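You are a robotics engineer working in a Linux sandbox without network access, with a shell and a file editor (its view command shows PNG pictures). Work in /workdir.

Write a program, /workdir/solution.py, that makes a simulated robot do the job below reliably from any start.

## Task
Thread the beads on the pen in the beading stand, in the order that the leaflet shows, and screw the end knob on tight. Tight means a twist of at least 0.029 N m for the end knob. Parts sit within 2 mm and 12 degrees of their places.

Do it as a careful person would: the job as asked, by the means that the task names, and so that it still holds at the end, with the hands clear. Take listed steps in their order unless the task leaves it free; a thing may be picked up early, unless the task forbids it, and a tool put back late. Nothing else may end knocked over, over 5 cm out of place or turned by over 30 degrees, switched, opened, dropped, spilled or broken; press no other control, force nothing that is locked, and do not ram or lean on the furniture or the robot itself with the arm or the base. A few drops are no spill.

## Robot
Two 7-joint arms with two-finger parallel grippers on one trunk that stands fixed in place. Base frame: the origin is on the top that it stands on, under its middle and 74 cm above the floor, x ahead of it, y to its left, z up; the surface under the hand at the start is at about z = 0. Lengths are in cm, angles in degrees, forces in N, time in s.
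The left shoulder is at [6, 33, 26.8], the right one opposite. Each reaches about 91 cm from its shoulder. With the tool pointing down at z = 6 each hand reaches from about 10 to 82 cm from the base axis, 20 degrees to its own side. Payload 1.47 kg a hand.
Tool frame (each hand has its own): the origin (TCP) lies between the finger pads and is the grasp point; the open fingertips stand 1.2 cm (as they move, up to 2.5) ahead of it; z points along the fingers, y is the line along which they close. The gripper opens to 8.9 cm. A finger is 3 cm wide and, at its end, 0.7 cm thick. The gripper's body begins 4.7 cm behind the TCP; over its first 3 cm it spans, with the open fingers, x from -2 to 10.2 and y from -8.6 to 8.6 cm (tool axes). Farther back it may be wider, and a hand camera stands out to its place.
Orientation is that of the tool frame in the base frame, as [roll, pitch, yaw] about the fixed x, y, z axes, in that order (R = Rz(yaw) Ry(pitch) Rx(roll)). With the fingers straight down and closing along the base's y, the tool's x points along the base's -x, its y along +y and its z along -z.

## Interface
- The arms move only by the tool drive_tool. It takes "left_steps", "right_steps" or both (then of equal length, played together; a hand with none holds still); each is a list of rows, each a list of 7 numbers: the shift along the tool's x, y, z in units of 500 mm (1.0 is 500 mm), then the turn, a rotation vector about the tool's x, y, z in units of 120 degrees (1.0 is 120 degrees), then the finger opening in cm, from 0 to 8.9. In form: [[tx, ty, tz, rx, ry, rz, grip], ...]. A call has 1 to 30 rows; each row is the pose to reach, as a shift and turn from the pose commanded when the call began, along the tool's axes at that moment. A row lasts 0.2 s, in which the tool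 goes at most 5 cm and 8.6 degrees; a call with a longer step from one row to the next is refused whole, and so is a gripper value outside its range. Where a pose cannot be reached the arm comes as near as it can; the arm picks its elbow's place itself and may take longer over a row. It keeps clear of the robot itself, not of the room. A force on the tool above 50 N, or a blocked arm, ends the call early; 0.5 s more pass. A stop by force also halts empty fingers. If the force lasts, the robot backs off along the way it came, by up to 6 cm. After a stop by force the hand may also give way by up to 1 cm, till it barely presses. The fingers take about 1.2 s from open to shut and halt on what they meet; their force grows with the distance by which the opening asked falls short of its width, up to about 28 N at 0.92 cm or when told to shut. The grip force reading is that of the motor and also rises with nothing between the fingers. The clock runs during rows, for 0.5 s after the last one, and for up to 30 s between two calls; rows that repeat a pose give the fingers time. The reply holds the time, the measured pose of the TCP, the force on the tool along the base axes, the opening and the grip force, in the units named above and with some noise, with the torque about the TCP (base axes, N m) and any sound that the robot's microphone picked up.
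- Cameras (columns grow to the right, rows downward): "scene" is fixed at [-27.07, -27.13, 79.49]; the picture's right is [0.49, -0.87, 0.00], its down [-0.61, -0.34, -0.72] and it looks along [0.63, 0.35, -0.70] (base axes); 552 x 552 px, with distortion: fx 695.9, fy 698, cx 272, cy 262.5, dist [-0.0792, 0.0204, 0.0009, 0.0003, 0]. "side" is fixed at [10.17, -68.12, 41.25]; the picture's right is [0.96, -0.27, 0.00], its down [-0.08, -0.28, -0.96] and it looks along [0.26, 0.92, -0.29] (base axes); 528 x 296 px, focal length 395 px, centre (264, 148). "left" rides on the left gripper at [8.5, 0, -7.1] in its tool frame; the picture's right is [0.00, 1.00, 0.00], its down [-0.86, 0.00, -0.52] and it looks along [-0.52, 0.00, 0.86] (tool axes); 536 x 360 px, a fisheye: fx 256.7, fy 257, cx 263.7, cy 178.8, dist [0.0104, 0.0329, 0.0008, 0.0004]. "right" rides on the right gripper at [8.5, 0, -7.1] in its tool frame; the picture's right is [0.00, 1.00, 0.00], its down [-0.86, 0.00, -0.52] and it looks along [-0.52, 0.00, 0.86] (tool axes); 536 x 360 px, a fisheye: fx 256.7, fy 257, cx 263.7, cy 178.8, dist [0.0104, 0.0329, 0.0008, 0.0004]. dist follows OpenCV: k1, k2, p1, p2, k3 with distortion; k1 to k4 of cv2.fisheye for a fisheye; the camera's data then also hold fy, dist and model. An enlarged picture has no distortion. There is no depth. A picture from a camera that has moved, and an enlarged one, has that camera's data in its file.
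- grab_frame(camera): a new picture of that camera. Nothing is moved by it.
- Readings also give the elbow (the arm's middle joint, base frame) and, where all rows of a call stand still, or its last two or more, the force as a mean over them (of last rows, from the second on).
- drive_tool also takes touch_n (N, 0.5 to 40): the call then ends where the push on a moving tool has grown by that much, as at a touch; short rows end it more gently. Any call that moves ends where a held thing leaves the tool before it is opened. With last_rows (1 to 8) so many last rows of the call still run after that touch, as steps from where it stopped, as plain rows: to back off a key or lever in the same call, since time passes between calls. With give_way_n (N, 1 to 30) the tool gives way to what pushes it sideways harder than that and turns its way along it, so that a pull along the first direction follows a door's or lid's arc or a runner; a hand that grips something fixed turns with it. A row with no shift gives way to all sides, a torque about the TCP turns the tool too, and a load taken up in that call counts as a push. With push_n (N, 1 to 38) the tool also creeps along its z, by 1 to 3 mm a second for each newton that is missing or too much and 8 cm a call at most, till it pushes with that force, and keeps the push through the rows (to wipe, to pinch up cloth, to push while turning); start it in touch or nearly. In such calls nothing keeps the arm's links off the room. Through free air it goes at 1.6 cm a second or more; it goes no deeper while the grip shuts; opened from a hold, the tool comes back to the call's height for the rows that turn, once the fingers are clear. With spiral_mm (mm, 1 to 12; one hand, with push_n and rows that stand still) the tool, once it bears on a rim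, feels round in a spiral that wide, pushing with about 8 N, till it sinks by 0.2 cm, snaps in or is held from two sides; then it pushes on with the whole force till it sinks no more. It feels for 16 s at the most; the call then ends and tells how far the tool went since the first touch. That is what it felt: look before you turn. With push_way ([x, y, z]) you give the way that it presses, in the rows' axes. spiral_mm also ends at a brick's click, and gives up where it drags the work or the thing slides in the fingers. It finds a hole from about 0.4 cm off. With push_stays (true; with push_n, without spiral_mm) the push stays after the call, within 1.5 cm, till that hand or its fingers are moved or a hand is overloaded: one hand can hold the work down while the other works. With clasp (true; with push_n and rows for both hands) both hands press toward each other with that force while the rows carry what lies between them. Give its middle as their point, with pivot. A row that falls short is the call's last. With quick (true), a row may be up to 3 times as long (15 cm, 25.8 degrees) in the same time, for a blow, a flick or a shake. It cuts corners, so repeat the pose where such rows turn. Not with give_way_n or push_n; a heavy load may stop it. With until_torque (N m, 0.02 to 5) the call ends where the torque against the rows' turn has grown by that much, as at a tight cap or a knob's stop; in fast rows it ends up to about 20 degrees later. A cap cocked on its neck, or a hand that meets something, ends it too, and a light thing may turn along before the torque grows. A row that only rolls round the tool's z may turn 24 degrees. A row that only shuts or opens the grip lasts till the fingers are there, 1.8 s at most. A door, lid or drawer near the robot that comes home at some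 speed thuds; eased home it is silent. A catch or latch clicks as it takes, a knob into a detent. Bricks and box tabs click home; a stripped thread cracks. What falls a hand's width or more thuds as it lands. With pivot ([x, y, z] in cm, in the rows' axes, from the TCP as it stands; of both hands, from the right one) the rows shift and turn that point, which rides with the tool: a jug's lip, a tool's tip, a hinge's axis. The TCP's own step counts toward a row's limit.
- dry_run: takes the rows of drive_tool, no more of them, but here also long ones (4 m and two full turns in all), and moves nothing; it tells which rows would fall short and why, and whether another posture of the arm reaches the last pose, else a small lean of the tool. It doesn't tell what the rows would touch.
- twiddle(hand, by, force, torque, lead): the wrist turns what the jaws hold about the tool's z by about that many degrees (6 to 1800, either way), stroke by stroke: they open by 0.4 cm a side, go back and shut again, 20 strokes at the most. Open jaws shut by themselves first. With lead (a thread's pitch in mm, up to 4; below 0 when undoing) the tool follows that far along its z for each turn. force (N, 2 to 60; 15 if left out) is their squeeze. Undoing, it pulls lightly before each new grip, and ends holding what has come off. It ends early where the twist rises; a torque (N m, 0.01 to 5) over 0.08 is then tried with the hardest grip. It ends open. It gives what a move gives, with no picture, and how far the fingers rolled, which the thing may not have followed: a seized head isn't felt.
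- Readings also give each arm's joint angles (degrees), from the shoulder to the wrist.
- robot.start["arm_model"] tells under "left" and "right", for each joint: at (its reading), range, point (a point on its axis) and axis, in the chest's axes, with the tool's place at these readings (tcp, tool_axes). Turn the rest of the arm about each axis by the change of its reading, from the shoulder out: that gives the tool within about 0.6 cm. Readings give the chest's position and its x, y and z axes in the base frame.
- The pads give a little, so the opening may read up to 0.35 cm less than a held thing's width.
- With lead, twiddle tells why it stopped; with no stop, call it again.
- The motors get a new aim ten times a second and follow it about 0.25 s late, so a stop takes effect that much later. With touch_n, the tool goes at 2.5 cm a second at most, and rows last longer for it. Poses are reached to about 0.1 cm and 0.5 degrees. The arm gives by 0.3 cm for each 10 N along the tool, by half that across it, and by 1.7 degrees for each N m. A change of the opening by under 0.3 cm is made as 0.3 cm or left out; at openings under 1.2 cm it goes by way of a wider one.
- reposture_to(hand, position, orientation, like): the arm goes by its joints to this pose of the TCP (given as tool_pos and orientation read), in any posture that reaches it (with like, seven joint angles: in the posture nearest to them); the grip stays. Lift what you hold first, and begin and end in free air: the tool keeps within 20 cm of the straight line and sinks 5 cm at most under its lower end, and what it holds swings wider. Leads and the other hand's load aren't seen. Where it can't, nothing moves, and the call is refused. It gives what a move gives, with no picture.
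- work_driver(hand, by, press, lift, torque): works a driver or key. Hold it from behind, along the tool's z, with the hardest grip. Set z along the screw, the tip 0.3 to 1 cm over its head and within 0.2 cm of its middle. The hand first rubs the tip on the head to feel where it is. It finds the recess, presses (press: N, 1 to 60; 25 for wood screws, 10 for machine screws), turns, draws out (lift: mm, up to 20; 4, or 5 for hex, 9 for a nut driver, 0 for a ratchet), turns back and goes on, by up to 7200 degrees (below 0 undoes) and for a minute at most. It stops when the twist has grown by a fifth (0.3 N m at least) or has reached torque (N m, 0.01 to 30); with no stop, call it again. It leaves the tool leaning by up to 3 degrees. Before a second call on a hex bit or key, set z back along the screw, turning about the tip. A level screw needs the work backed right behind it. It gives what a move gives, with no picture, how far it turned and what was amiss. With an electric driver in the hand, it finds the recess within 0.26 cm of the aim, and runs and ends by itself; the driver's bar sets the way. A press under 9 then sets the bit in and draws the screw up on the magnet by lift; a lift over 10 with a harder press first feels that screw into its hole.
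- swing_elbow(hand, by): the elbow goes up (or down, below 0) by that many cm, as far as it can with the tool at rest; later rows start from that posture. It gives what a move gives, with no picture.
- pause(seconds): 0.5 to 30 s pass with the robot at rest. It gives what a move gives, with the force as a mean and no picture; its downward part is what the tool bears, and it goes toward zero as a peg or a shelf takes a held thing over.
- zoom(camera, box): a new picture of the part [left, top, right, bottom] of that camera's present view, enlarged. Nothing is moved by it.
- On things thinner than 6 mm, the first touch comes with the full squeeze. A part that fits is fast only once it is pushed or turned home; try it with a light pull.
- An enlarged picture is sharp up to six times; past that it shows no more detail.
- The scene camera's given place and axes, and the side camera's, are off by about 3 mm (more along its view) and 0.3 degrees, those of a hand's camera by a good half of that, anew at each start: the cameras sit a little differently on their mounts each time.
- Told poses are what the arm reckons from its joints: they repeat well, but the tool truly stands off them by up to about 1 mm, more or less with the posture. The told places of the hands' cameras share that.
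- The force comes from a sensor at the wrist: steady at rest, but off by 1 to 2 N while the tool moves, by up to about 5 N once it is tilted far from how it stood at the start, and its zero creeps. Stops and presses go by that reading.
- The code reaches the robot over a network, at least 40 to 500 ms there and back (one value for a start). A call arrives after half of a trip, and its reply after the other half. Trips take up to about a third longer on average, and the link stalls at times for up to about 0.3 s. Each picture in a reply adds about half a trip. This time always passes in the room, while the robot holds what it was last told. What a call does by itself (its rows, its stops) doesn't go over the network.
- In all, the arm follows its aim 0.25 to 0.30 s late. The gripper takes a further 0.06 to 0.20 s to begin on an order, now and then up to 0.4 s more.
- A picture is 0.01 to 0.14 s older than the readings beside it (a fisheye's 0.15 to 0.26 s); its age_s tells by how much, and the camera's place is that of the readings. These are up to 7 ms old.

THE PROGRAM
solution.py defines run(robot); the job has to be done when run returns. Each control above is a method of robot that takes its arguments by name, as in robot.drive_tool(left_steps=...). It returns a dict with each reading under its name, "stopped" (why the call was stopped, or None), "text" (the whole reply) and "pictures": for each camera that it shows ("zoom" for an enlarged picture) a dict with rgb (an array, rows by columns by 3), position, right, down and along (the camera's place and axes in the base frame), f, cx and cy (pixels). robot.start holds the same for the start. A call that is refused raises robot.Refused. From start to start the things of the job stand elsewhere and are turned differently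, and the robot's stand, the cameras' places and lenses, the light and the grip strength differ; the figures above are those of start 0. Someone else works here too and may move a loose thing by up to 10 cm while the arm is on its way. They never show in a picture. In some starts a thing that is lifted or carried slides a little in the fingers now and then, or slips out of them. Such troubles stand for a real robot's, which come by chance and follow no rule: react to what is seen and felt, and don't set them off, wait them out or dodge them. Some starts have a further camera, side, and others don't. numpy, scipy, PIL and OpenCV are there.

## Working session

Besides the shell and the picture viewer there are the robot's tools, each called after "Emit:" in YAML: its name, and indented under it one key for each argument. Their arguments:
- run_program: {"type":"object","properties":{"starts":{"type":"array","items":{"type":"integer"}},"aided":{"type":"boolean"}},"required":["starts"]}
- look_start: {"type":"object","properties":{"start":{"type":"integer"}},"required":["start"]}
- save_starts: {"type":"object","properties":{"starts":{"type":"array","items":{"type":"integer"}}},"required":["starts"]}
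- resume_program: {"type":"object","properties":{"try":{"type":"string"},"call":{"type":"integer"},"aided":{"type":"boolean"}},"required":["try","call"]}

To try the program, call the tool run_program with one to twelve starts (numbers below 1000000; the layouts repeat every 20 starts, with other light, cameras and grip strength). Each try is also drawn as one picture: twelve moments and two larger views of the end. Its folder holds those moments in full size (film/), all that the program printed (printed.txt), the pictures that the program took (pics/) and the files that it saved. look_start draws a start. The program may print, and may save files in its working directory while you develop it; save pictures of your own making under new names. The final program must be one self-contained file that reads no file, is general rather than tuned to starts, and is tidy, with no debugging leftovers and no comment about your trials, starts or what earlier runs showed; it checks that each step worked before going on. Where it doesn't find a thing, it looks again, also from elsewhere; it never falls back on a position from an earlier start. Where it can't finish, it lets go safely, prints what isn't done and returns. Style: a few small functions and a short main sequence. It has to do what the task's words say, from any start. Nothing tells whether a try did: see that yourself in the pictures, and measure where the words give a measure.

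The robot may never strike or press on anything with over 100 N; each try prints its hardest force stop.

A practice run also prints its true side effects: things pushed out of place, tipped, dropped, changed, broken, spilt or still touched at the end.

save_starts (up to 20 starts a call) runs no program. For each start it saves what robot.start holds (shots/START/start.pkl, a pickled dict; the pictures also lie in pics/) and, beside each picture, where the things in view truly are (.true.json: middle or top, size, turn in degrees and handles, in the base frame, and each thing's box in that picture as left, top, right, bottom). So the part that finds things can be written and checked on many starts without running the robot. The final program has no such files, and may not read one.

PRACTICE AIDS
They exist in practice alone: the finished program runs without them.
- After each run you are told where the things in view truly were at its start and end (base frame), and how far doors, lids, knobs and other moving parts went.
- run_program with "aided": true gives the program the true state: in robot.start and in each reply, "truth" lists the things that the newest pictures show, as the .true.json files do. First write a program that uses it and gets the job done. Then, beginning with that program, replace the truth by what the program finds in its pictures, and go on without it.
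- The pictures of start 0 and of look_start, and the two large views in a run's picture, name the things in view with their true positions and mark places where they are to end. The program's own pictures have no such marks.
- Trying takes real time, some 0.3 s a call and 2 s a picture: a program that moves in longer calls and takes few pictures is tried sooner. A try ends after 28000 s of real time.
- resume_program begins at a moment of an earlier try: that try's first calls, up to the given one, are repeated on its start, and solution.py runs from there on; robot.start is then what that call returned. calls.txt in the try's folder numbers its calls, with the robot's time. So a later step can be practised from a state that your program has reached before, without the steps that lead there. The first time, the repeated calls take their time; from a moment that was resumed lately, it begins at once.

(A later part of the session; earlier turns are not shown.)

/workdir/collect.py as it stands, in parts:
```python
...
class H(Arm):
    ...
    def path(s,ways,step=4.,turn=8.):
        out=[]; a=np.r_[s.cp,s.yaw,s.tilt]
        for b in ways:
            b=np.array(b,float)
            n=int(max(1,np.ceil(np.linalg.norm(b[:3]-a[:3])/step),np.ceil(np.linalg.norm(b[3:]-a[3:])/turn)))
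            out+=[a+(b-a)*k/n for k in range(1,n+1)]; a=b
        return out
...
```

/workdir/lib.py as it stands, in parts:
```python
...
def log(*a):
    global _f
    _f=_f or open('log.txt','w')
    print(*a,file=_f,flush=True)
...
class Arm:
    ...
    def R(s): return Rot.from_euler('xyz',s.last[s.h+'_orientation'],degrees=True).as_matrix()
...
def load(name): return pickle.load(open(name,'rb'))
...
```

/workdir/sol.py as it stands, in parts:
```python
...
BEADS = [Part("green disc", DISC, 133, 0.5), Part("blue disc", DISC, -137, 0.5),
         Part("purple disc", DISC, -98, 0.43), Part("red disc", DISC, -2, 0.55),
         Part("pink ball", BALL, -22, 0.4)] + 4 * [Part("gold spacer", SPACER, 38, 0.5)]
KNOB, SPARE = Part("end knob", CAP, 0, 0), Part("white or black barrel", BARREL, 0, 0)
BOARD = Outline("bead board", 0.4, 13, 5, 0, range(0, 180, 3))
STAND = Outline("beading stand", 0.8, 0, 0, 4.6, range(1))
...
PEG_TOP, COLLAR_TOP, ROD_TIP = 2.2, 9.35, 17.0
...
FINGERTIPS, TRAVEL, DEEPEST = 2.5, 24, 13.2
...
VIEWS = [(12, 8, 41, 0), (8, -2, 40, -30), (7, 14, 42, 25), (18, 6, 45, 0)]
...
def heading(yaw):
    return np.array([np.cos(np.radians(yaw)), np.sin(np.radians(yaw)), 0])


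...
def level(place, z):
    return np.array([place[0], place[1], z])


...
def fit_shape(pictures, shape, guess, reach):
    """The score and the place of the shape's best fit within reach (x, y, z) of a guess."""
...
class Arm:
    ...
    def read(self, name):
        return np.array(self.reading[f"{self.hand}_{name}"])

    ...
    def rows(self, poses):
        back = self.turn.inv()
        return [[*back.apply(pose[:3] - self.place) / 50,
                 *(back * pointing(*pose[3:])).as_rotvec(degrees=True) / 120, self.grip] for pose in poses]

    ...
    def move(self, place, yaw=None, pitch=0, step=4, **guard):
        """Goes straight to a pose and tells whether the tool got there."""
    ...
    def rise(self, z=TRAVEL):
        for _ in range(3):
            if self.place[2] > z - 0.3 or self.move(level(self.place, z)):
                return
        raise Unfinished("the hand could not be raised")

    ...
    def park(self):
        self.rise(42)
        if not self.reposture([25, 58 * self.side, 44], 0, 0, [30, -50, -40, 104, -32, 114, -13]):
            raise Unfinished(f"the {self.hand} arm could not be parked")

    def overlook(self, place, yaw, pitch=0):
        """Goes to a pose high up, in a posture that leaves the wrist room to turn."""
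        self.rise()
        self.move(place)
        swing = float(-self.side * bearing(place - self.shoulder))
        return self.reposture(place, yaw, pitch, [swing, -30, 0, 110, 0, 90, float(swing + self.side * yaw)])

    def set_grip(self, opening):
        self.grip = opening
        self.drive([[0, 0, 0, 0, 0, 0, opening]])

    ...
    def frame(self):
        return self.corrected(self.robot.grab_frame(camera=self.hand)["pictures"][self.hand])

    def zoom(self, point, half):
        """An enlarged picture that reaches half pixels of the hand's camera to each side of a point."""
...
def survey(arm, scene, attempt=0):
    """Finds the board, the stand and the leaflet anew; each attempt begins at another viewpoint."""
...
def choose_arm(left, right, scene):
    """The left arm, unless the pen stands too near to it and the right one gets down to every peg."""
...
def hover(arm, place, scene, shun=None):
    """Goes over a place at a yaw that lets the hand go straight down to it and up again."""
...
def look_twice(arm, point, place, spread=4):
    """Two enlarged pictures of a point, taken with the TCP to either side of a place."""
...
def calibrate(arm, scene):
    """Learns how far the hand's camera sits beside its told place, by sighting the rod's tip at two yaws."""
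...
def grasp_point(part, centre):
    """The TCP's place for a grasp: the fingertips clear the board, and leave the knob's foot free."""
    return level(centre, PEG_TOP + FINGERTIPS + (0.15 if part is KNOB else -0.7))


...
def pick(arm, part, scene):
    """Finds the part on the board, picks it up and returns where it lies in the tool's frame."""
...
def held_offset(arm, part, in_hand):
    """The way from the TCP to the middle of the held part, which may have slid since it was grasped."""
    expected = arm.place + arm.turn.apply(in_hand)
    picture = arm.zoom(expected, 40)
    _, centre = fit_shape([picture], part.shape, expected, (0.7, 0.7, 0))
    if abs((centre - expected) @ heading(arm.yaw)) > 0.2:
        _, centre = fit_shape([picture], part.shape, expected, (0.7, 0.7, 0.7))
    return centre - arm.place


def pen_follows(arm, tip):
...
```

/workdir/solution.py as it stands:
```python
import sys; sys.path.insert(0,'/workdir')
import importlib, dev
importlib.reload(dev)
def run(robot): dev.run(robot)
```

```bash
cd /workdir && cat > t13.py <<'E'
from lib import load
import glob,sys,re
from sol import *
np.set_printoptions(suppress=True,precision=2,linewidth=220,sign=' ',floatmode='fixed')
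for d in sorted(glob.glob(sys.argv[1])):
    F=sorted(glob.glob(d+'/z/*.pkl')); out=[]
    for f in F:
        if not re.search('find_tip|set_on|held_off',f): continue
        c=load(f)
        if not c['truth']: continue
        k=[q for q in c['truth'] if 'knob' in q['name']]
        if k and norm(k[0]['centre']-c['p'])<4: out.append(f"{c['R'].T@(k[0]['centre']-c['p'])} {c['op']}")
    print(d[5:],*out[:4])
E
python t13.py 'runs/02[0267]*'; for d in runs/02[0267]*; do echo $d $(awk '/^fasten>/{f=1} f' $d/log.txt | grep -m2 -E 'op 1\.[0-4]' | cut -c1-110); done; ls runs/027_start205 runs/027_start205/film; tail -n +340 runs/027_start205/calls.txt | head -12
```

```text
020_start42 [-0.05 -0.02  1.97] 1.32 [ 0.00  0.08  1.88] 1.32 [-0.06  0.05  1.95] 1.32
020_start44 [-0.01 -0.04  1.95] 1.32 [-0.01 -0.02  1.86] 1.32 [-0.07 -0.00  1.89] 1.32
020_start52 [ 0.20 -0.01  1.91] 1.33 [ 0.15 -0.02  1.99] 1.33 [ 0.21 -0.09  2.02] 1.33
020_start57
022_start64 [ 0.08 -0.02  1.95] 1.33 [-0.03 -0.03  1.95] 1.33 [ 0.06 -0.00  1.98] 1.33
022_start77 [ 0.01  0.02  1.93] 1.32 [ 0.07 -0.02  1.91] 1.32 [ 0.06 -0.03  1.95] 1.32
026_start120 [ 0.25 -0.02  1.87] 1.24 [ 0.23 -0.04  1.95] 1.24 [ 0.25 -0.06  1.92] 1.24
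026_start123 [-0.02 -0.03  1.97] 1.24 [-0.08  0.04  1.96] 1.24 [-0.03 -0.02  1.96] 1.24 [-0.12 -0.02  2.00] 1.24
026_start126 [ 0.65 -0.00  1.91] 1.32 [ 0.66  0.05  1.93] 1.32
026_start127 [ 0.21 -0.03  1.94] 1.29 [ 0.19 -0.03  1.94] 1.29 [ 0.12  0.00  2.00] 1.29
026_start128 [ 0.14 -0.04  1.94] 1.32 [ 0.14  0.01  1.92] 1.32 [ 0.15 -0.07  1.99] 1.23
026_start139 [ 0.07 -0.03  2.00] 1.25 [ 0.06  0.03  1.92] 1.25 [ 0.05  0.01  2.00] 1.25 [ 0.06 -0.00  1.95] 1.25
027_start120 [ 0.18 -0.03  1.84] 1.24 [ 0.09 -0.02  1.87] 1.24 [ 0.12 -0.09  1.81] 1.24
027_start123 [-0.08  0.01  1.99] 1.2 [-0.05  0.03  1.97] 1.2 [-0.11  0.01  1.77] 1.2
027_start126 [ 0.06 -0.07  1.98] 1.32 [ 0.05  0.05  2.00] 1.32 [ 0.01 -0.04  2.01] 1.32
027_start139 [ 0.04  0.03  1.92] 1.2 [ 0.03 -0.03  1.96] 1.2 [ 0.07  0.03  1.94] 1.2
027_start202 [-0.01  0.02  1.96] 1.29 [ 0.03  0.01  1.87] 1.29 [ 0.04  0.03  1.94] 1.29
027_start205
runs/020_start42 #287 drive r t490.8 [30.59, 11.41, 4.87] [-179.8, 0.2, 60.8] F [0.6, 0.4, 0.5] Tz 0.0 op 1.32 j [108 34 - #288 drive r t492.8 [30.53, 11.46, 6.83] [179.7, -0.3, 60.8] F [0.2, 0.0, 0.2] Tz 0.0 op 1.32 j [111 32 -
runs/020_start44 #292 drive r t468.3 [24.36, 12.6, 4.86] [179.9, 0.0, 67.7] F [-0.4, 0.0, 0.5] Tz 0.02 op 1.32 j [ 41 23 #293 drive r t470.3 [24.38, 12.61, 6.88] [-179.6, 0.2, 68.3] F [-0.3, -0.1, 0.1] Tz 0.01 op 1.32 j [ 39 2
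runs/020_start52 #286 drive l t434.0 [27.69, -5.09, 4.88] [-180.0, 0.0, -60.4] F [0.2, -0.4, 0.0] Tz -0.01 op 1.33 j [-13 #287 drive l t435.8 [27.72, -5.11, 6.9] [-180.0, 0.0, -60.4] F [0.1, -0.4, -0.4] Tz -0.01 op 1.33 j [-15
runs/020_start57
runs/022_start64 #319 drive r t519.8 [24.37, 12.57, 4.87] [-180.0, 0.1, 68.2] F [1.0, -0.2, -0.1] Tz 0.0 op 1.33 j [ 72 20 #320 drive r t521.9 [24.37, 12.58, 6.88] [-180.0, 0.1, 68.2] F [0.8, 0.1, -0.1] Tz -0.01 op 1.33 j [ 72 1
runs/022_start77 #302 drive l t491.7 [22.95, 4.5, 4.87] [179.7, -0.2, -59.4] F [0.2, 0.1, 0.1] Tz 0.02 op 1.32 j [ 49 -5 #303 drive l t493.7 [22.96, 4.53, 6.86] [-179.6, 0.1, -58.9] F [0.0, -0.1, -0.2] Tz 0.01 op 1.32 j [ 49 -
runs/026_start120 #338 drive l t503.7 [20.94, 11.03, 4.88] [-179.9, 0.1, -56.1] F [-0.1, 0.0, 0.2] Tz 0.01 op 1.24 j [ 46 -1 #339 drive l t505.5 [20.94, 10.99, 6.92] [-179.9, -0.1, -55.6] F [-0.3, -0.5, 0.6] Tz 0.0 op 1.24 j [ 46 -
runs/026_start123 #320 drive l t489.0 [24.62, 5.08, 4.88] [-179.9, 0.1, -56.7] F [0.0, -0.8, 0.1] Tz 0.01 op 1.24 j [ 30 -4 #321 drive l t491.0 [24.59, 5.09, 6.83] [-180.0, 0.1, -56.2] F [-0.1, -0.3, -0.2] Tz -0.01 op 1.24 j [ 31
runs/026_start126 #302 drive l t555.2 [30.71, 11.52, 4.83] [-179.7, 0.1, -41.9] F [-0.1, -0.5, 0.0] Tz 0.02 op 1.32 j [ 18 #303 drive l t557.4 [30.74, 11.49, 6.88] [179.9, 0.4, -41.4] F [-0.2, -0.3, 0.1] Tz 0.01 op 1.32 j [ 19 -1
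runs/026_start127 #302 drive l t435.8 [39.22, 8.58, 4.9] [-179.9, 0.2, -141.4] F [-0.3, -0.7, 1.0] Tz 0.01 op 1.29 j [ 34 #303 drive l t437.6 [39.29, 8.62, 6.87] [179.9, -0.2, -141.4] F [-0.7, -1.2, 0.1] Tz -0.01 op 1.29 j [ 33
runs/026_start128 #319 drive l t492.8 [15.34, 2.29, 4.85] [-179.9, 0.2, 17.0] F [-0.2, -0.2, 0.3] Tz -0.02 op 1.28 j [ 29 - #320 drive l t494.7 [15.35, 2.3, 6.78] [-179.7, -0.2, 16.5] F [0.3, -0.1, -0.1] Tz -0.03 op 1.28 j [ 31 -1
runs/026_start139 #306 drive l t448.9 [25.97, -0.65, 4.88] [179.7, 0.1, -74.5] F [0.0, -0.1, 0.1] Tz 0.0 op 1.25 j [ 39 6 #307 drive l t450.7 [25.98, -0.7, 6.8] [-179.8, -0.1, -74.5] F [-0.1, -0.2, -0.3] Tz -0.02 op 1.25 j [ 39
runs/027_start120 #345 drive l t478.4 [20.96, 10.86, 4.8] [179.9, 0.3, -55.5] F [-0.4, 0.2, 0.9] Tz 0.01 op 1.24 j [ 44 -17 #346 drive l t480.3 [20.96, 10.8, 6.9] [179.9, 0.2, -55.4] F [-0.3, -0.2, 0.2] Tz 0.01 op 1.24 j [ 44 -22
runs/027_start123 #334 drive l t473.9 [24.61, 5.06, 4.85] [179.8, -0.3, -56.3] F [-0.1, 0.0, 0.3] Tz 0.01 op 1.2 j [ 28 -4 #335 drive l t475.8 [24.58, 5.05, 6.81] [-179.9, 0.1, -56.4] F [0.0, -0.1, 0.2] Tz 0.0 op 1.2 j [ 29 -8
runs/027_start126 #343 drive l t589.0 [31.02, 10.9, 4.91] [179.9, -0.3, -41.8] F [0.5, 0.4, 0.8] Tz 0.01 op 1.32 j [ 60 -5 #344 drive l t591.2 [31.01, 10.89, 6.85] [-179.8, 0.0, -41.8] F [-0.1, -0.7, 0.1] Tz 0.01 op 1.32 j [ 60
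runs/027_start139 #327 drive l t444.3 [26.12, -0.7, 4.86] [180.0, 0.1, -74.4] F [0.0, -0.2, 0.1] Tz 0.0 op 1.2 j [ 38 6 2 #328 drive l t446.1 [26.08, -0.73, 6.87] [180.0, 0.1, -74.4] F [0.0, -0.2, -0.3] Tz -0.02 op 1.2 j [ 38
runs/027_start202 #345 drive l t477.7 [30.79, 11.25, 4.81] [179.4, 0.0, -41.4] F [-0.7, 0.6, 0.4] Tz 0.01 op 1.29 j [ 31 -5 #346 drive l t479.6 [30.84, 11.26, 6.85] [-179.9, 0.0, -41.4] F [-0.7, 0.7, 0.0] Tz 0.0 op 1.29 j [ 31 -9
runs/027_start205 #344 drive r t484.9 [27.72, 14.4, 4.84] [179.7, -0.3, 154.8] F [0.1, -0.6, -0.1] Tz 0.02 op 1.28 j [ 50 2 #345 drive r t486.7 [27.75, 14.38, 6.91] [-180.0, 0.1, 155.3] F [0.4, -0.4, -0.4] Tz 0.01 op 1.28 j [ 50
runs/027_start205:
calls.txt
film
film.png
log.txt
pics
printed.txt
sol_used.py
solution.py
z

runs/027_start205/film:
00_0s.png
01_24s.png
02_64s.png
03_86s.png
04_119s.png
05_151s.png
06_211s.png
07_265s.png
08_328s.png
09_408s.png
10_557s.png
11_629s.png
340 476.1 s zoom
341 478.2 s drive_tool
342 481.5 s drive_tool
343 483.4 s drive_tool
344 484.9 s drive_tool
345 486.7 s drive_tool
346 488.6 s drive_tool
347 488.8 s dry_run
348 491.1 s drive_tool
349 491.2 s dry_run
350 496.1 s drive_tool
351 497.3 s drive_tool
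```

```bash
cd /workdir && grep -h -A0 "left the tool" runs/*/log.txt | cut -c1-700; grep -B8 "left the tool" runs/026_start126/log.txt | cut -c1-200; python - <<'E'
import pickle,glob
c=pickle.load(open(sorted(glob.glob('/workdir/runs/027_start205/z/*'))[-1],'rb'))
for q in c['truth']: 
    if 'knob' in q['name']: print(q)
c=pickle.load(open(sorted(glob.glob('/workdir/runs/027_start205/z/085*.pkl'))[-1],'rb'))
for q in c['truth']: 
    print(q)
E
```

```text
    #315 drive l t574.8 [28.09, 22.04, 24.62] [179.7, -0.2, -24.1] F [0.2, -0.5, 0.2] Tz 0.02 op 0.0 j [ 17 -48   7 152   6  76  -4] STOP stopped in row 7 (left hand): the held thing left the tool; the commanded pose is now the measured one SOUND [('heard', 'thud'), ('stopped in row 7 (left hand)', 'the held thing left the tool; the commanded pose is now the measured one')]
--
    #348 drive r t491.1 [24.86, 18.69, 23.96] [-179.7, 0.2, 106.9] F [0.1, -0.5, -0.1] Tz 0.01 op 0.0 j [ 58  16  14  96  -4  70 -34] STOP stopped in row 9 (right hand): the held thing left the tool; the commanded pose is now the measured one SOUND [('heard', 'thud'), ('stopped in row 9 (right hand)', 'the held thing left the tool; the commanded pose is now the measured one')]
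  fit_shape () ROD [27.82 22.59 17.  ] (0.100 0.100 0) = (0.516 [27.86 22.55 17.  ])
  fit_shape () ROD [27.82 22.59 17.  ] (0.100 0.100 0) = (0.211 [27.76 22.59 17.  ])
    #311 drive l t569.0 [42.27, 8.16, 41.04] [-179.9, 0.2, -25.5] F [0.2, -0.4, -0.1] Tz 0.01 op 1.32 j [13 -6 20 93  2 93  7]  
    #312 repos l t570.7 [42.33, 8.34, 41.01] [-179.9, -0.2, -0.3] F [0.1, -0.4, 0.1] Tz 0.01 op 1.32 j [12 -6 21 93  2 92 32]  
    pic z/078_survey ()
  match_outline  bead board = (0.927 99 [30.33  0.33  0.4 ])
  match_outline  beading stand = (0.897 0 [27.67 22.67  0.8 ])
  match_leaflet  (0.927 99 [30.33  0.33  0.4 ]) = (0.828 -87 [46.33 20.33  0.  ])
    #315 drive l t574.8 [28.09, 22.04, 24.62] [179.7, -0.2, -24.1] F [0.2, -0.5, 0.2] Tz 0.02 op 0.0 j [ 17 -48   7 152   6  76  -4] STOP stopped in row 7 (left hand): the held thing left the tool; th
{'name': 'end knob', 'centre': [25.5, 24.0, 0.6], 'size': [1.3, 1.3, 1.4], 'yaw': 173.0, 'tilt': 90, 'foot_top_z': [-0.2, 1.5]}
{'name': 'beadable pen', 'centre': [18.0, 27.5, 9.2], 'size': [1.1, 1.3, 15.6], 'yaw': -90.0, 'tilt': 0, 'foot_top_z': [1.4, 17.0]}
{'name': 'disc bead', 'centre': [18.0, 27.5, 9.8], 'size': [1.5, 1.5, 0.8], 'yaw': 32.0, 'tilt': 0, 'foot_top_z': [9.4, 10.1]}
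{'name': 'spacer bead', 'centre': [18.0, 27.5, 10.4], 'size': [1.2, 1.2, 0.5], 'yaw': 7.0, 'tilt': 0, 'foot_top_z': [10.1, 10.6]}
{'name': 'disc bead', 'centre': [18.0, 27.5, 11.0], 'size': [1.5, 1.5, 0.8], 'yaw': 23.0, 'tilt': 0, 'foot_top_z': [10.6, 11.4]}
{'name': 'spacer bead', 'centre': [18.1, 27.5, 11.6], 'size': [1.2, 1.2, 0.5], 'yaw': 19.0, 'tilt': 0, 'foot_top_z': [11.4, 11.9]}
{'name': 'glitter ball bead', 'centre': [18.1, 27.5, 12.8], 'size': [2.1, 2.1, 1.8], 'yaw': -69.0, 'tilt': 0, 'foot_top_z': [11.8, 13.7]}
{'name': 'spacer bead', 'centre': [18.1, 27.5, 15.2], 'size': [1.2, 1.2, 0.5], 'yaw': 21.0, 'tilt': 0, 'foot_top_z': [14.9, 15.5]}
{'name': 'disc bead', 'centre': [18.1, 27.5, 14.6], 'size': [1.5, 1.5, 0.8], 'yaw': 33.0, 'tilt': 0, 'foot_top_z': [14.2, 15.0]}
{'name': 'spacer bead', 'centre': [18.0, 27.5, 14.0], 'size': [1.2, 1.2, 0.5], 'yaw': 41.0, 'tilt': 0, 'foot_top_z': [13.7, 14.2]}
{'name': 'disc bead', 'centre': [18.1, 27.5, 15.8], 'size': [1.5, 1.5, 0.8], 'yaw': 35.0, 'tilt': 0, 'foot_top_z': [15.4, 16.2]}
{'name': 'end knob', 'centre': [27.8, 14.4, 2.9], 'size': [1.3, 1.3, 1.4], 'yaw': 76.0, 'tilt': 0, 'foot_top_z': [2.2, 3.6]}
{'name': 'barrel bead', 'centre': [25.7, 6.2, 2.9], 'size': [1.1, 1.1, 1.3], 'yaw': 76.0, 'tilt': 0, 'foot_top_z': [2.2, 3.5]}
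{'name': 'beading leaflet', 'centre': [42.7, 28.9, 13.3], 'size': [42.0, 19.3, 26.5], 'yaw': -90.0, 'tilt': 0, 'foot_top_z': [0.0, 26.5]}
{'name': 'beading stand', 'centre': [18.0, 27.5, 2.6], 'size': [9.2, 9.2, 5.2], 'yaw': -90.0, 'tilt': 0, 'foot_top_z': [0.0, 5.2]}
{'name': 'bead board', 'centre': [22.9, 4.8, 1.3], 'size': [26.0, 10.0, 2.6], 'yaw': -104.0, 'tilt': 0, 'foot_top_z': [0.0, 2.6]}
{'name': 'barrel bead', 'centre': [23.6, -1.9, 2.9], 'size': [1.1, 1.1, 1.3], 'yaw': 76.0, 'tilt': 0, 'foot_top_z': [2.2, 3.5]}
```

```bash
cd /workdir && cat > t14.py <<'E'
from lib import load
import glob,sys,re
from sol import *
np.set_printoptions(suppress=True,precision=2,linewidth=220,sign=' ',floatmode='fixed')
vec=lambda s:np.array(s.split(),float)
for d in sorted(glob.glob(sys.argv[1])):
    L=open(d+'/log.txt').read().split('\n'); rows=[]; pic=None
    for l in L:
        if m:=re.search(r'pic (z/\S+)',l): pic=m[1]
        if m:=re.search(r'^  find_tip .*= \[(.*)\]',l): tip=vec(m[1])
        if m:=re.search(r'^  held_offset  (.*) \[(.*)\] = \[(.*)\]',l):
            c=load(f'{d}/{pic}.pkl'); R=c['R']
            if not c['truth']: continue
            t=min(c['truth'],key=lambda q:norm(q['centre']-c['args'][0])); true=R.T@(t['centre']-c['p'])
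            pen=np.array([q for q in c['truth'] if 'pen' in q['name']][0]['centre'])
            rows.append(np.r_[vec(m[2])-true,R.T@vec(m[3])-true,(R.T@(tip-pen))[:2],c['err'][2],true-vec(m[2])])
            if len(sys.argv)>2: print('   ',m[1].ljust(12),rows[-1][:3],rows[-1][3:6],rows[-1][6:8],rows[-1][8:9],t['tilt'])
    A=np.array(rows); print(d[5:])
    for n,a in (('med',np.median(A,0)),('sd ',A.std(0)),('max',abs(A).max(0))): print('  ',n,'stereo',a[:3],'inhand',a[3:6],'tip',a[6:8],'zcal',a[8:9])
E
python t14.py 'runs/027*'; python t14.py 'runs/027_start205' v; grep -h "pen_follows\|STOP" runs/027*/log.txt | cut -c1-100
```

```text
027_start120
   med stereo [-0.06  0.01  0.07] inhand [-0.07 -0.09  0.07] tip [-0.02 -0.04] zcal [ 0.11]
   sd  stereo [ 0.05  0.05  0.03] inhand [ 0.09  0.03  0.03] tip [ 0.05  0.03] zcal [ 0.06]
   max stereo [ 0.12  0.09  0.12] inhand [ 0.20  0.12  0.12] tip [ 0.10  0.10] zcal [ 0.14]
027_start123
   med stereo [ 0.04  0.04  0.02] inhand [ 0.06 -0.01  0.02] tip [ 0.05 -0.07] zcal [-0.28]
   sd  stereo [ 0.07  0.03  0.06] inhand [ 0.06  0.03  0.06] tip [ 0.05  0.03] zcal [ 0.06]
   max stereo [ 0.13  0.09  0.18] inhand [ 0.22  0.08  0.18] tip [ 0.22  0.11] zcal [ 0.44]
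027_start126
   med stereo [-0.03  0.09  0.02] inhand [-0.08  0.15  0.01] tip [-0.04  0.13] zcal [ 0.07]
   sd  stereo [ 0.04  0.03  0.10] inhand [ 0.03  0.03  0.05] tip [ 0.03  0.04] zcal [ 0.04]
   max stereo [ 0.09  0.13  0.33] inhand [ 0.10  0.21  0.11] tip [ 0.08  0.20] zcal [ 0.15]
027_start139
   med stereo [-0.01  0.03  0.00] inhand [-0.06 -0.01  0.00] tip [-0.01 -0.00] zcal [-0.08]
   sd  stereo [ 0.06  0.05  0.04] inhand [ 0.10  0.03  0.04] tip [ 0.04  0.02] zcal [ 0.08]
   max stereo [ 0.11  0.10  0.08] inhand [ 0.19  0.06  0.07] tip [ 0.10  0.05] zcal [ 0.25]
027_start202
   med stereo [ 0.09  0.03  0.02] inhand [ 0.09  0.02  0.02] tip [ 0.19  0.03] zcal [-0.10]
   sd  stereo [ 0.06  0.05  0.03] inhand [ 0.09  0.03  0.03] tip [ 0.05  0.02] zcal [ 0.10]
   max stereo [ 0.16  0.10  0.06] inhand [ 0.22  0.07  0.06] tip [ 0.25  0.07] zcal [ 0.18]
027_start205
   med stereo [ 0.12  0.04  0.02] inhand [ 0.07 -0.01  0.02] tip [ 0.09 -0.00] zcal [-0.25]
   sd  stereo [ 0.05  0.03  0.04] inhand [ 0.09  0.03  0.04] tip [ 0.03  0.03] zcal [ 0.07]
   max stereo [ 0.18  0.07  0.09] inhand [ 0.27  0.07  0.10] tip [ 0.13  0.06] zcal [ 0.42]
    green disc   [ 0.13  0.02  0.02] [ 0.13 -0.01  0.02] [ 0.09 -0.03] [-0.25] 0
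    gold spacer  [ 0.18 -0.02  0.08] [ 0.07  0.03  0.08] [ 0.03 -0.03] [-0.23] 2
    blue disc    [ 0.10  0.07  0.03] [ 0.13  0.01  0.02] [ 0.05  0.01] [-0.33] 0
    gold spacer  [ 0.12  0.05 -0.01] [ 0.05  0.00 -0.01] [ 0.08 -0.03] [-0.21] 0
    pink ball    [ 0.05  0.01  0.03] [ 0.05 -0.01  0.03] [ 0.06  0.02] [-0.29] 0
    gold spacer  [ 0.15  0.04 -0.02] [ 0.27 -0.02 -0.02] [ 0.11 -0.00] [-0.42] 1
    purple disc  [ 0.14  0.01  0.01] [ 0.17 -0.01 -0.00] [ 0.13  0.06] [-0.25] 1
    gold spacer  [ 0.01  0.07 -0.00] [-0.03  0.07  0.00] [ 0.13 -0.01] [-0.17] 0
    red disc     [ 0.06  0.04  0.09] [-0.02 -0.05  0.10] [ 0.10  0.03] [-0.24] 1
027_start205
   med stereo [ 0.12  0.04  0.02] inhand [ 0.07 -0.01  0.02] tip [ 0.09 -0.00] zcal [-0.25]
   sd  stereo [ 0.05  0.03  0.04] inhand [ 0.09  0.03  0.04] tip [ 0.03  0.03] zcal [ 0.07]
   max stereo [ 0.18  0.07  0.09] inhand [ 0.27  0.07  0.10] tip [ 0.13  0.06] zcal [ 0.42]
    #179 drive l t260.4 [23.18, 22.39, 18.68] [-180.0, 0.0, -31.4] F [0.0, -0.4, -0.3] Tz 0.0 op 1.9
    #357 drive l t493.0 [22.92, 22.49, 19.24] [179.6, -0.1, -31.6] F [0.0, 0.2, 0.5] Tz 0.01 op 1.24
    pic z/093_pen_follows ([23.03 22.54 14.5 ] 45)
    pic z/094_pen_follows ([23.03 22.54 14.5 ] 45)
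  pen_follows  [23.03 22.54 17.  ] = True
    #346 drive l t488.5 [28.2, 17.43, 19.13] [-179.9, -0.2, -34.6] F [0.0, -0.4, 0.6] Tz 0.01 op 1.2
    pic z/090_pen_follows ([28.08 17.51 14.5 ] 45)
    pic z/091_pen_follows ([28.08 17.51 14.5 ] 45)
    #350 drive l t492.1 [28.2, 17.43, 19.12] [179.8, 0.2, -34.6] F [0.3, -0.1, 0.5] Tz 0.0 op 1.2 j 
  pen_follows  [28.08 17.51 17.  ] = True
    #355 drive l t607.0 [28.1, 22.38, 19.35] [179.6, 0.1, -25.6] F [-0.1, -0.1, 0.9] Tz 0.01 op 1.32
    pic z/093_pen_follows ([27.91 22.37 14.5 ] 45)
    pic z/094_pen_follows ([27.91 22.37 14.5 ] 45)
    #359 drive l t611.9 [28.04, 22.34, 19.36] [-179.7, -0.1, -25.6] F [0.1, -0.5, 1.1] Tz 0.02 op 1.
  pen_follows  [27.91 22.37 17.  ] = True
    #339 drive l t457.1 [18.06, 12.47, 19.28] [-179.9, -0.1, -59.1] F [0.1, -0.1, 0.5] Tz 0.0 op 1.2
    pic z/088_pen_follows ([18.01 12.5  14.5 ] 45)
    pic z/089_pen_follows ([18.01 12.5  14.5 ] 45)
    #343 drive l t460.2 [18.07, 12.48, 19.29] [179.7, 0.2, -59.1] F [0.2, -0.1, 0.3] Tz -0.01 op 1.2
  pen_follows  [18.01 12.5  17.  ] = True
    #147 drive l t215.6 [28.27, 27.44, 18.76] [-179.6, 0.0, -13.4] F [-0.4, 0.1, 0.6] Tz 0.0 op 1.13
    #357 drive l t492.4 [28.2, 27.41, 19.25] [180.0, 0.3, -13.5] F [-1.0, 0.8, 0.7] Tz 0.01 op 1.25 
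    pic z/093_pen_follows ([28.13 27.42 14.5 ] 45)
    pic z/094_pen_follows ([28.13 27.42 14.5 ] 45)
    #361 drive l t495.9 [28.23, 27.43, 19.39] [179.7, -0.2, -13.5] F [-0.5, 0.8, -1.3] Tz 0.01 op 1.
  pen_follows  [28.13 27.42 17.  ] = True
    #348 drive r t491.1 [24.86, 18.69, 23.96] [-179.7, 0.2, 106.9] F [0.1, -0.5, -0.1] Tz 0.01 op 0.
```

View /workdir/runs/027_start205/film.png

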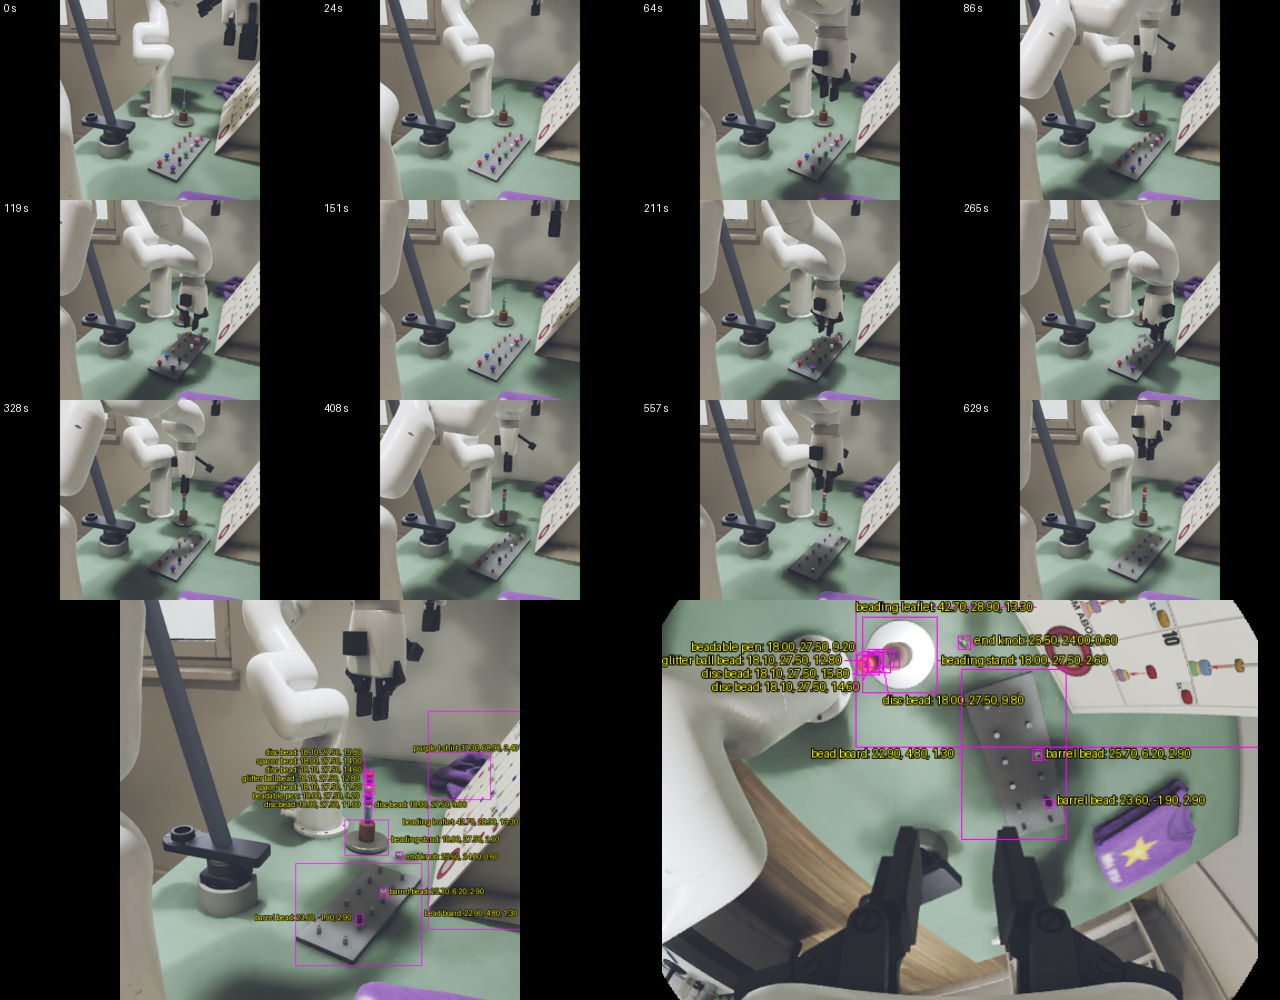

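```bash
cd /workdir && python - <<'E'
s=open('sol.py').read()
def rep(a,b):
    global s
    assert s.count(a)==1,(s.count(a),a)
    s=s.replace(a,b)
rep('''    _, centre = fit_shape([picture], part.shape, expected, (0.7, 0.7, 0))
    if abs((centre - expected) @ heading(arm.yaw)) > 0.2:
        _, centre = fit_shape([picture], part.shape, expected, (0.7, 0.7, 0.7))
    return centre - arm.place
''','''    _, centre = fit_shape([picture], part.shape, expected, (0.7, 0.7, 0))
    slide = (centre - expected) @ heading(arm.yaw)
    if abs(slide) < 0.25:
        return centre - 0.75 * slide * heading(arm.yaw) - arm.place
    return fit_shape([picture], part.shape, expected, (0.7, 0.7, 0.7))[1] - arm.place
''')
rep('''    """The TCP's place for a grasp: the fingertips clear the board, and leave the knob's foot free."""
    return level(centre, PEG_TOP + FINGERTIPS + (0.15 if part is KNOB else -0.7))''','''    """The TCP's place for a grasp: the fingertips reach a little under the part's foot."""
    return level(centre, PEG_TOP + FINGERTIPS - (0.2 if part is KNOB else 0.7))''')
open('sol.py','w').write(s)
E
cat shim_leaf.py; cat > shim_drop.py <<'E'
import sys; sys.path.insert(0,'/workdir')
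import importlib, dev, numpy as np
importlib.reload(dev)
def main(S,robot,log,st):
    globals().update({k:v for k,v in S.items() if not k.startswith('__') and k!='run'})
    rng=np.random.default_rng(int(abs(robot.start['left_tool_pos'][0])*100))
    arm,right=Arm(robot,'left'),Arm(robot,'right'); scene={}
    right.park(); arm.rise(42); survey(arm,scene); arm=choose_arm(arm,right,scene); arm.set_grip(3.2); calibrate(arm,scene)
    for part in [KNOB]+BEADS[:7]:
        pick(arm,part,scene)
        f=rng.uniform(0,0.9); p=arm.place*(1-f)+f*level(scene[STAND].place,rng.uniform(12,24) if f<0.3 else 24)
        arm.move(p); arm.set_grip(3.2); arm.rise()
        r=robot.pause(seconds=3); log('DROP',part.name,p)
    def table_view(c): return arm.zoom(c,90)
    for *offset,yaw in VIEWS[:3]:
        arm.overlook(level(scene[BOARD].place,0)+offset,yaw); arm.frame()
        for c in (scene[BOARD].place,scene[STAND].place): table_view(c)
    def known():
        arm.frame(); return [q for q in st['truth'] if ('bead' in q['name'] or 'knob' in q['name']) and max(q['size'])<2.5 and 'barrel' not in q['name']]
    arm.overlook(level(scene[BOARD].place,0)+VIEWS[3][:3],0)
    T=known()
    for q in T: log('LOOSE',q)
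    def close_view(c): return look_twice(arm,c,level(c,DEEPEST))
    for q in T:
        c=np.array(q['centre'])
        if abs(c[2]-2.5)>0.2 and c[2]>-1 and hover(arm,level(c,3),scene):
            log('CLOSE',q); close_view(c); arm.rise()
def run(robot): dev.run(robot,main)
E
cp shim_drop.py solution.py
```

```text
import sys; sys.path.insert(0,'/workdir')
import importlib, dev
importlib.reload(dev)
def main(S,robot,log,st):
    arm, right = S['Arm'](robot, "left"), S['Arm'](robot, "right")
    scene={}
    right.park(); arm.rise(42)
    print([b.name[:3] for b in S['read_leaflet'](arm, scene)])
def run(robot): dev.run(robot,main)
```

Emit:
run_program:
  starts: [209,210,211,205]
  aided: true

```text
start 209: the program ran to its end; ended at 409 s after 322 calls; force stops 0; side effects: none; picture: runs/028_start209/film.png
truly, at the start (base frame, cm): beadable pen middle [18.0, 17.5, 9.2], turned -90.0 degrees; disc bead middle [22.0, -5.5, 2.6], turned 97.0 degrees; spacer bead middle [16.0, 6.5, 2.5], turned 97.0 degrees; disc bead middle [17.9, -10.2, 2.6], turned 97.0 degrees; spacer bead middle [16.5, 2.3, 2.5], turned 97.0 degrees; glitter ball bead middle [21.1, 2.8, 3.1], turned 97.0 degrees; spacer bead middle [17.0, -1.9, 2.5], turned 97.0 degrees; disc bead middle [23.0, -13.9, 2.6], turned 97.0 degrees; spacer bead middle [17.4, -6.0, 2.5], turned 97.0 degrees; disc bead middle [18.4, -14.4, 2.6], turned 97.0 degrees; end knob middle [20.6, 7.0, 2.9], turned 97.0 degrees; beading leaflet middle [46.3, 5.4, 13.3], turned -97.0 degrees; barrel bead middle [21.5, -1.3, 2.9], turned 97.0 degrees; folded purple t-shirt middle [38.0, -33.0, 3.1], turned -89.0 degrees; barrel bead middle [22.5, -9.7, 2.9], turned 97.0 degrees; beading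 stand middle [18.0, 17.5, 2.6], turned -90.0 degrees
truly, at the end (base frame, cm): beadable pen middle [18.0, 17.5, 9.2], turned -90.0 degrees; disc bead middle [17.6, 2.4, 1.4], turned 76.0 degrees; disc bead middle [24.2, -10.4, 1.4], turned -142.0 degrees; spacer bead middle [24.6, 5.9, 0.3], turned -57.0 degrees; glitter ball bead middle [18.7, 14.9, 2.3], turned -43.0 degrees; spacer bead middle [17.0, -1.9, 2.5], turned 97.0 degrees; disc bead middle [19.9, 6.0, 1.4], turned 54.0 degrees; spacer bead middle [17.4, -6.0, 2.5], turned 96.0 degrees; disc bead middle [20.2, 4.3, 1.4], turned -138.0 degrees; end knob middle [4.0, 6.5, 0.6], turned 119.0 degrees; barrel bead middle [21.5, -1.3, 2.9], turned 97.0 degrees; beading stand middle [18.0, 17.5, 2.6], turned -90.0 degrees; bead board middle [19.5, -3.7, 1.3], turned -83.0 degrees; barrel bead middle [22.5, -9.7, 2.9], turned 97.0 degrees; beading leaflet middle [46.3, 5.4, 13.3], turned -97.0 degrees

start 210: the program ran to its end; ended at 414 s after 263 calls; force stops 0; side effects: none; picture: runs/028_start210/film.png
truly, at the start (base frame, cm): beadable pen middle [28.0, 12.5, 9.2], turned -90.0 degrees; disc bead middle [27.7, -8.4, 2.6], turned 122.0 degrees; spacer bead middle [17.1, -0.2, 2.5], turned 122.0 degrees; disc bead middle [26.1, -14.4, 2.6], turned 122.0 degrees; spacer bead middle [19.4, -3.7, 2.5], turned 122.0 degrees; glitter ball bead middle [23.2, -1.3, 3.1], turned 122.0 degrees; spacer bead middle [21.6, -7.3, 2.5], turned 122.0 degrees; disc bead middle [32.2, -15.5, 2.6], turned 122.0 degrees; spacer bead middle [23.8, -10.8, 2.5], turned 122.0 degrees; disc bead middle [28.3, -17.9, 2.6], turned 122.0 degrees; end knob middle [21.0, 2.3, 2.9], turned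 122.0 degrees; beading leaflet middle [54.0, 15.9, 13.3], turned -75.0 degrees; folded purple t-shirt middle [48.0, -37.9, 3.1], turned -89.0 degrees; barrel bead middle [30.0, -11.9, 2.9], turned 122.0 degrees; barrel bead middle [25.5, -4.8, 2.9], turned 122.0 degrees; beading stand middle [28.0, 12.5, 2.6], turned -90.0 degrees
truly, at the end (base frame, cm): beadable pen middle [28.0, 12.5, 9.2], turned -90.0 degrees; disc bead middle [18.5, 0.0, 1.4], turned -18.0 degrees; spacer bead middle [17.1, -0.2, 2.5], turned 122.0 degrees; disc bead middle [27.2, 4.2, 0.4], turned 101.0 degrees; spacer bead middle [19.4, -3.7, 2.5], turned 122.0 degrees; glitter ball bead middle [26.7, 8.9, 2.3], turned 127.0 degrees; spacer bead middle [22.9, -3.1, 1.3], turned 176.0 degrees; disc bead middle [21.0, 10.0, 0.4], turned 1.0 degrees; spacer bead middle [26.7, -0.3, 0.3], turned 141.0 degrees; disc bead middle [27.9, 2.5, 0.4], turned 144.0 degrees; end knob middle [24.0, 6.7, 0.7], turned 141.0 degrees; beading stand middle [28.0, 12.5, 2.6], turned -90.0 degrees; barrel bead middle [25.5, -4.8, 2.9], turned 122.0 degrees; bead board middle [24.7, -7.8, 1.3], turned -58.0 degrees; barrel bead middle [30.0, -11.9, 2.9], turned 122.0 degrees; beading leaflet middle [54.0, 15.9, 13.3], turned -75.0 degrees

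start 211: the program ran to its end; ended at 364 s after 270 calls; force stops 0; side effects: none; picture: runs/028_start211/film.png
truly, at the start (base frame, cm): beadable pen middle [28.0, 17.5, 9.2], turned -90.0 degrees; disc bead middle [25.3, -8.1, 2.6], turned 92.0 degrees; spacer bead middle [20.3, 4.3, 2.5], turned 92.0 degrees; disc bead middle [20.8, -12.5, 2.6], turned 92.0 degrees; spacer bead middle [20.4, 0.1, 2.5], turned 92.0 degrees; glitter ball bead middle [25.0, 0.3, 3.1], turned 92.0 degrees; spacer bead middle [20.6, -4.1, 2.5], turned 92.0 degrees; disc bead middle [25.6, -16.5, 2.6], turned 92.0 degrees; spacer bead middle [20.7, -8.3, 2.5], turned 92.0 degrees; disc bead middle [21.0, -16.7, 2.6], turned 92.0 degrees; end knob middle [24.9, 4.5, 2.9], turned 92.0 degrees; beading leaflet middle [54.0, 14.4, 13.3], turned -70.0 degrees; barrel bead middle [25.4, -12.3, 2.9], turned 92.0 degrees; beading stand middle [28.0, 17.5, 2.6], turned -90.0 degrees; barrel bead middle [25.2, -3.9, 2.9], turned 92.0 degrees; folded purple t-shirt middle [48.0, -32.9, 3.1], turned -89.0 degrees
truly, at the end (base frame, cm): beadable pen middle [28.0, 17.5, 9.2], turned -90.0 degrees; disc bead middle [36.2, 0.1, 0.4], turned -64.0 degrees; spacer bead middle [21.4, 6.4, 1.3], turned 10.0 degrees; disc bead middle [24.5, 2.4, 1.4], turned 40.0 degrees; spacer bead middle [20.4, 0.1, 2.5], turned 92.0 degrees; glitter ball bead middle [43.7, 11.9, 1.0], turned -132.0 degrees; spacer bead middle [20.6, -4.1, 2.5], turned 92.0 degrees; disc bead middle [25.7, -13.6, 1.4], turned 51.0 degrees; spacer bead middle [22.9, -1.1, 1.3], turned 8.0 degrees; disc bead middle [25.9, 9.5, 0.4], turned 36.0 degrees; end knob middle [26.8, 11.8, 0.7], turned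 91.0 degrees; beading stand middle [28.0, 17.5, 2.6], turned -90.0 degrees; beading leaflet middle [54.0, 14.4, 13.3], turned -70.0 degrees; barrel bead middle [25.2, -3.9, 2.9], turned 92.0 degrees; bead board middle [22.9, -6.1, 1.3], turned -88.0 degrees; barrel bead middle [25.5, -12.3, 2.9], turned 92.0 degrees

start 205: the program ran to its end; ended at 366 s after 247 calls; force stops 0; side effects: none; picture: runs/028_start205/film.png
truly, at the start (base frame, cm): beadable pen middle [18.0, 27.5, 9.2], turned -90.0 degrees; disc bead middle [24.7, 2.2, 2.6], turned 76.0 degrees; spacer bead middle [23.3, 15.5, 2.5], turned 76.0 degrees; disc bead middle [19.2, -0.8, 2.6], turned 76.0 degrees; spacer bead middle [22.3, 11.4, 2.5], turned 76.0 degrees; glitter ball bead middle [26.7, 10.3, 3.1], turned 76.0 degrees; spacer bead middle [21.2, 7.4, 2.5], turned 76.0 degrees; disc bead middle [22.6, -6.0, 2.6], turned 76.0 degrees; spacer bead middle [20.2, 3.3, 2.5], turned 76.0 degrees; disc bead middle [18.1, -4.8, 2.6], turned 76.0 degrees; end knob middle [27.8, 14.4, 2.9], turned 76.0 degrees; beading leaflet middle [42.7, 28.9, 13.3], turned -90.0 degrees; barrel bead middle [25.7, 6.2, 2.9], turned 76.0 degrees; folded purple t-shirt middle [38.0, -23.0, 3.1], turned -89.0 degrees; barrel bead middle [23.6, -1.9, 2.9], turned 76.0 degrees; beading stand middle [18.0, 27.5, 2.6], turned -90.0 degrees
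truly, at the end (base frame, cm): beadable pen middle [18.0, 27.5, 9.2], turned -90.0 degrees; disc bead middle [15.8, 18.4, 0.4], turned -55.0 degrees; spacer bead middle [22.0, 20.1, 0.3], turned 114.0 degrees; disc bead middle [19.1, 2.3, 1.4], turned 75.0 degrees; spacer bead middle [18.0, 22.3, 0.3], turned -18.0 degrees; glitter ball bead middle [-7.3, 21.1, 0.9], turned 132.0 degrees; spacer bead middle [21.2, 7.4, 2.5], turned 76.0 degrees; disc bead middle [20.4, 0.8, 1.4], turned -88.0 degrees; spacer bead middle [20.2, 3.4, 2.5], turned 76.0 degrees; disc bead middle [11.7, 2.9, 0.7], turned -145.0 degrees; end knob middle [23.3, 20.5, 0.7], turned 150.0 degrees; beading stand middle [18.0, 27.5, 2.6], turned -90.0 degrees; barrel bead middle [25.7, 6.3, 2.9], turned 76.0 degrees; bead board middle [23.0, 4.8, 1.3], turned -104.0 degrees; beading leaflet middle [42.7, 28.9, 13.3], turned -90.0 degrees; barrel bead middle [23.6, -1.8, 2.9], turned 76.0 degrees
EXC 
    try: (main or (lambda S,p,log,st:S['run'](p)))(S,p,log,st)
         ~~~~~~~~~~~~~~~~~~~~~~~~~~~~~~~~~~~~~~~~~^^^^^^^^^^^^
  File "solution.py", line 27, in main
    log('CLOSE',q); close_view(c); arm.rise()
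                                   ~~~~~~~~^^
  File "/workdir/sol.py", line 280, in rise
    raise Unfinished("the hand could not be raised")
sol.Unfinished: the hand could not be raised
```

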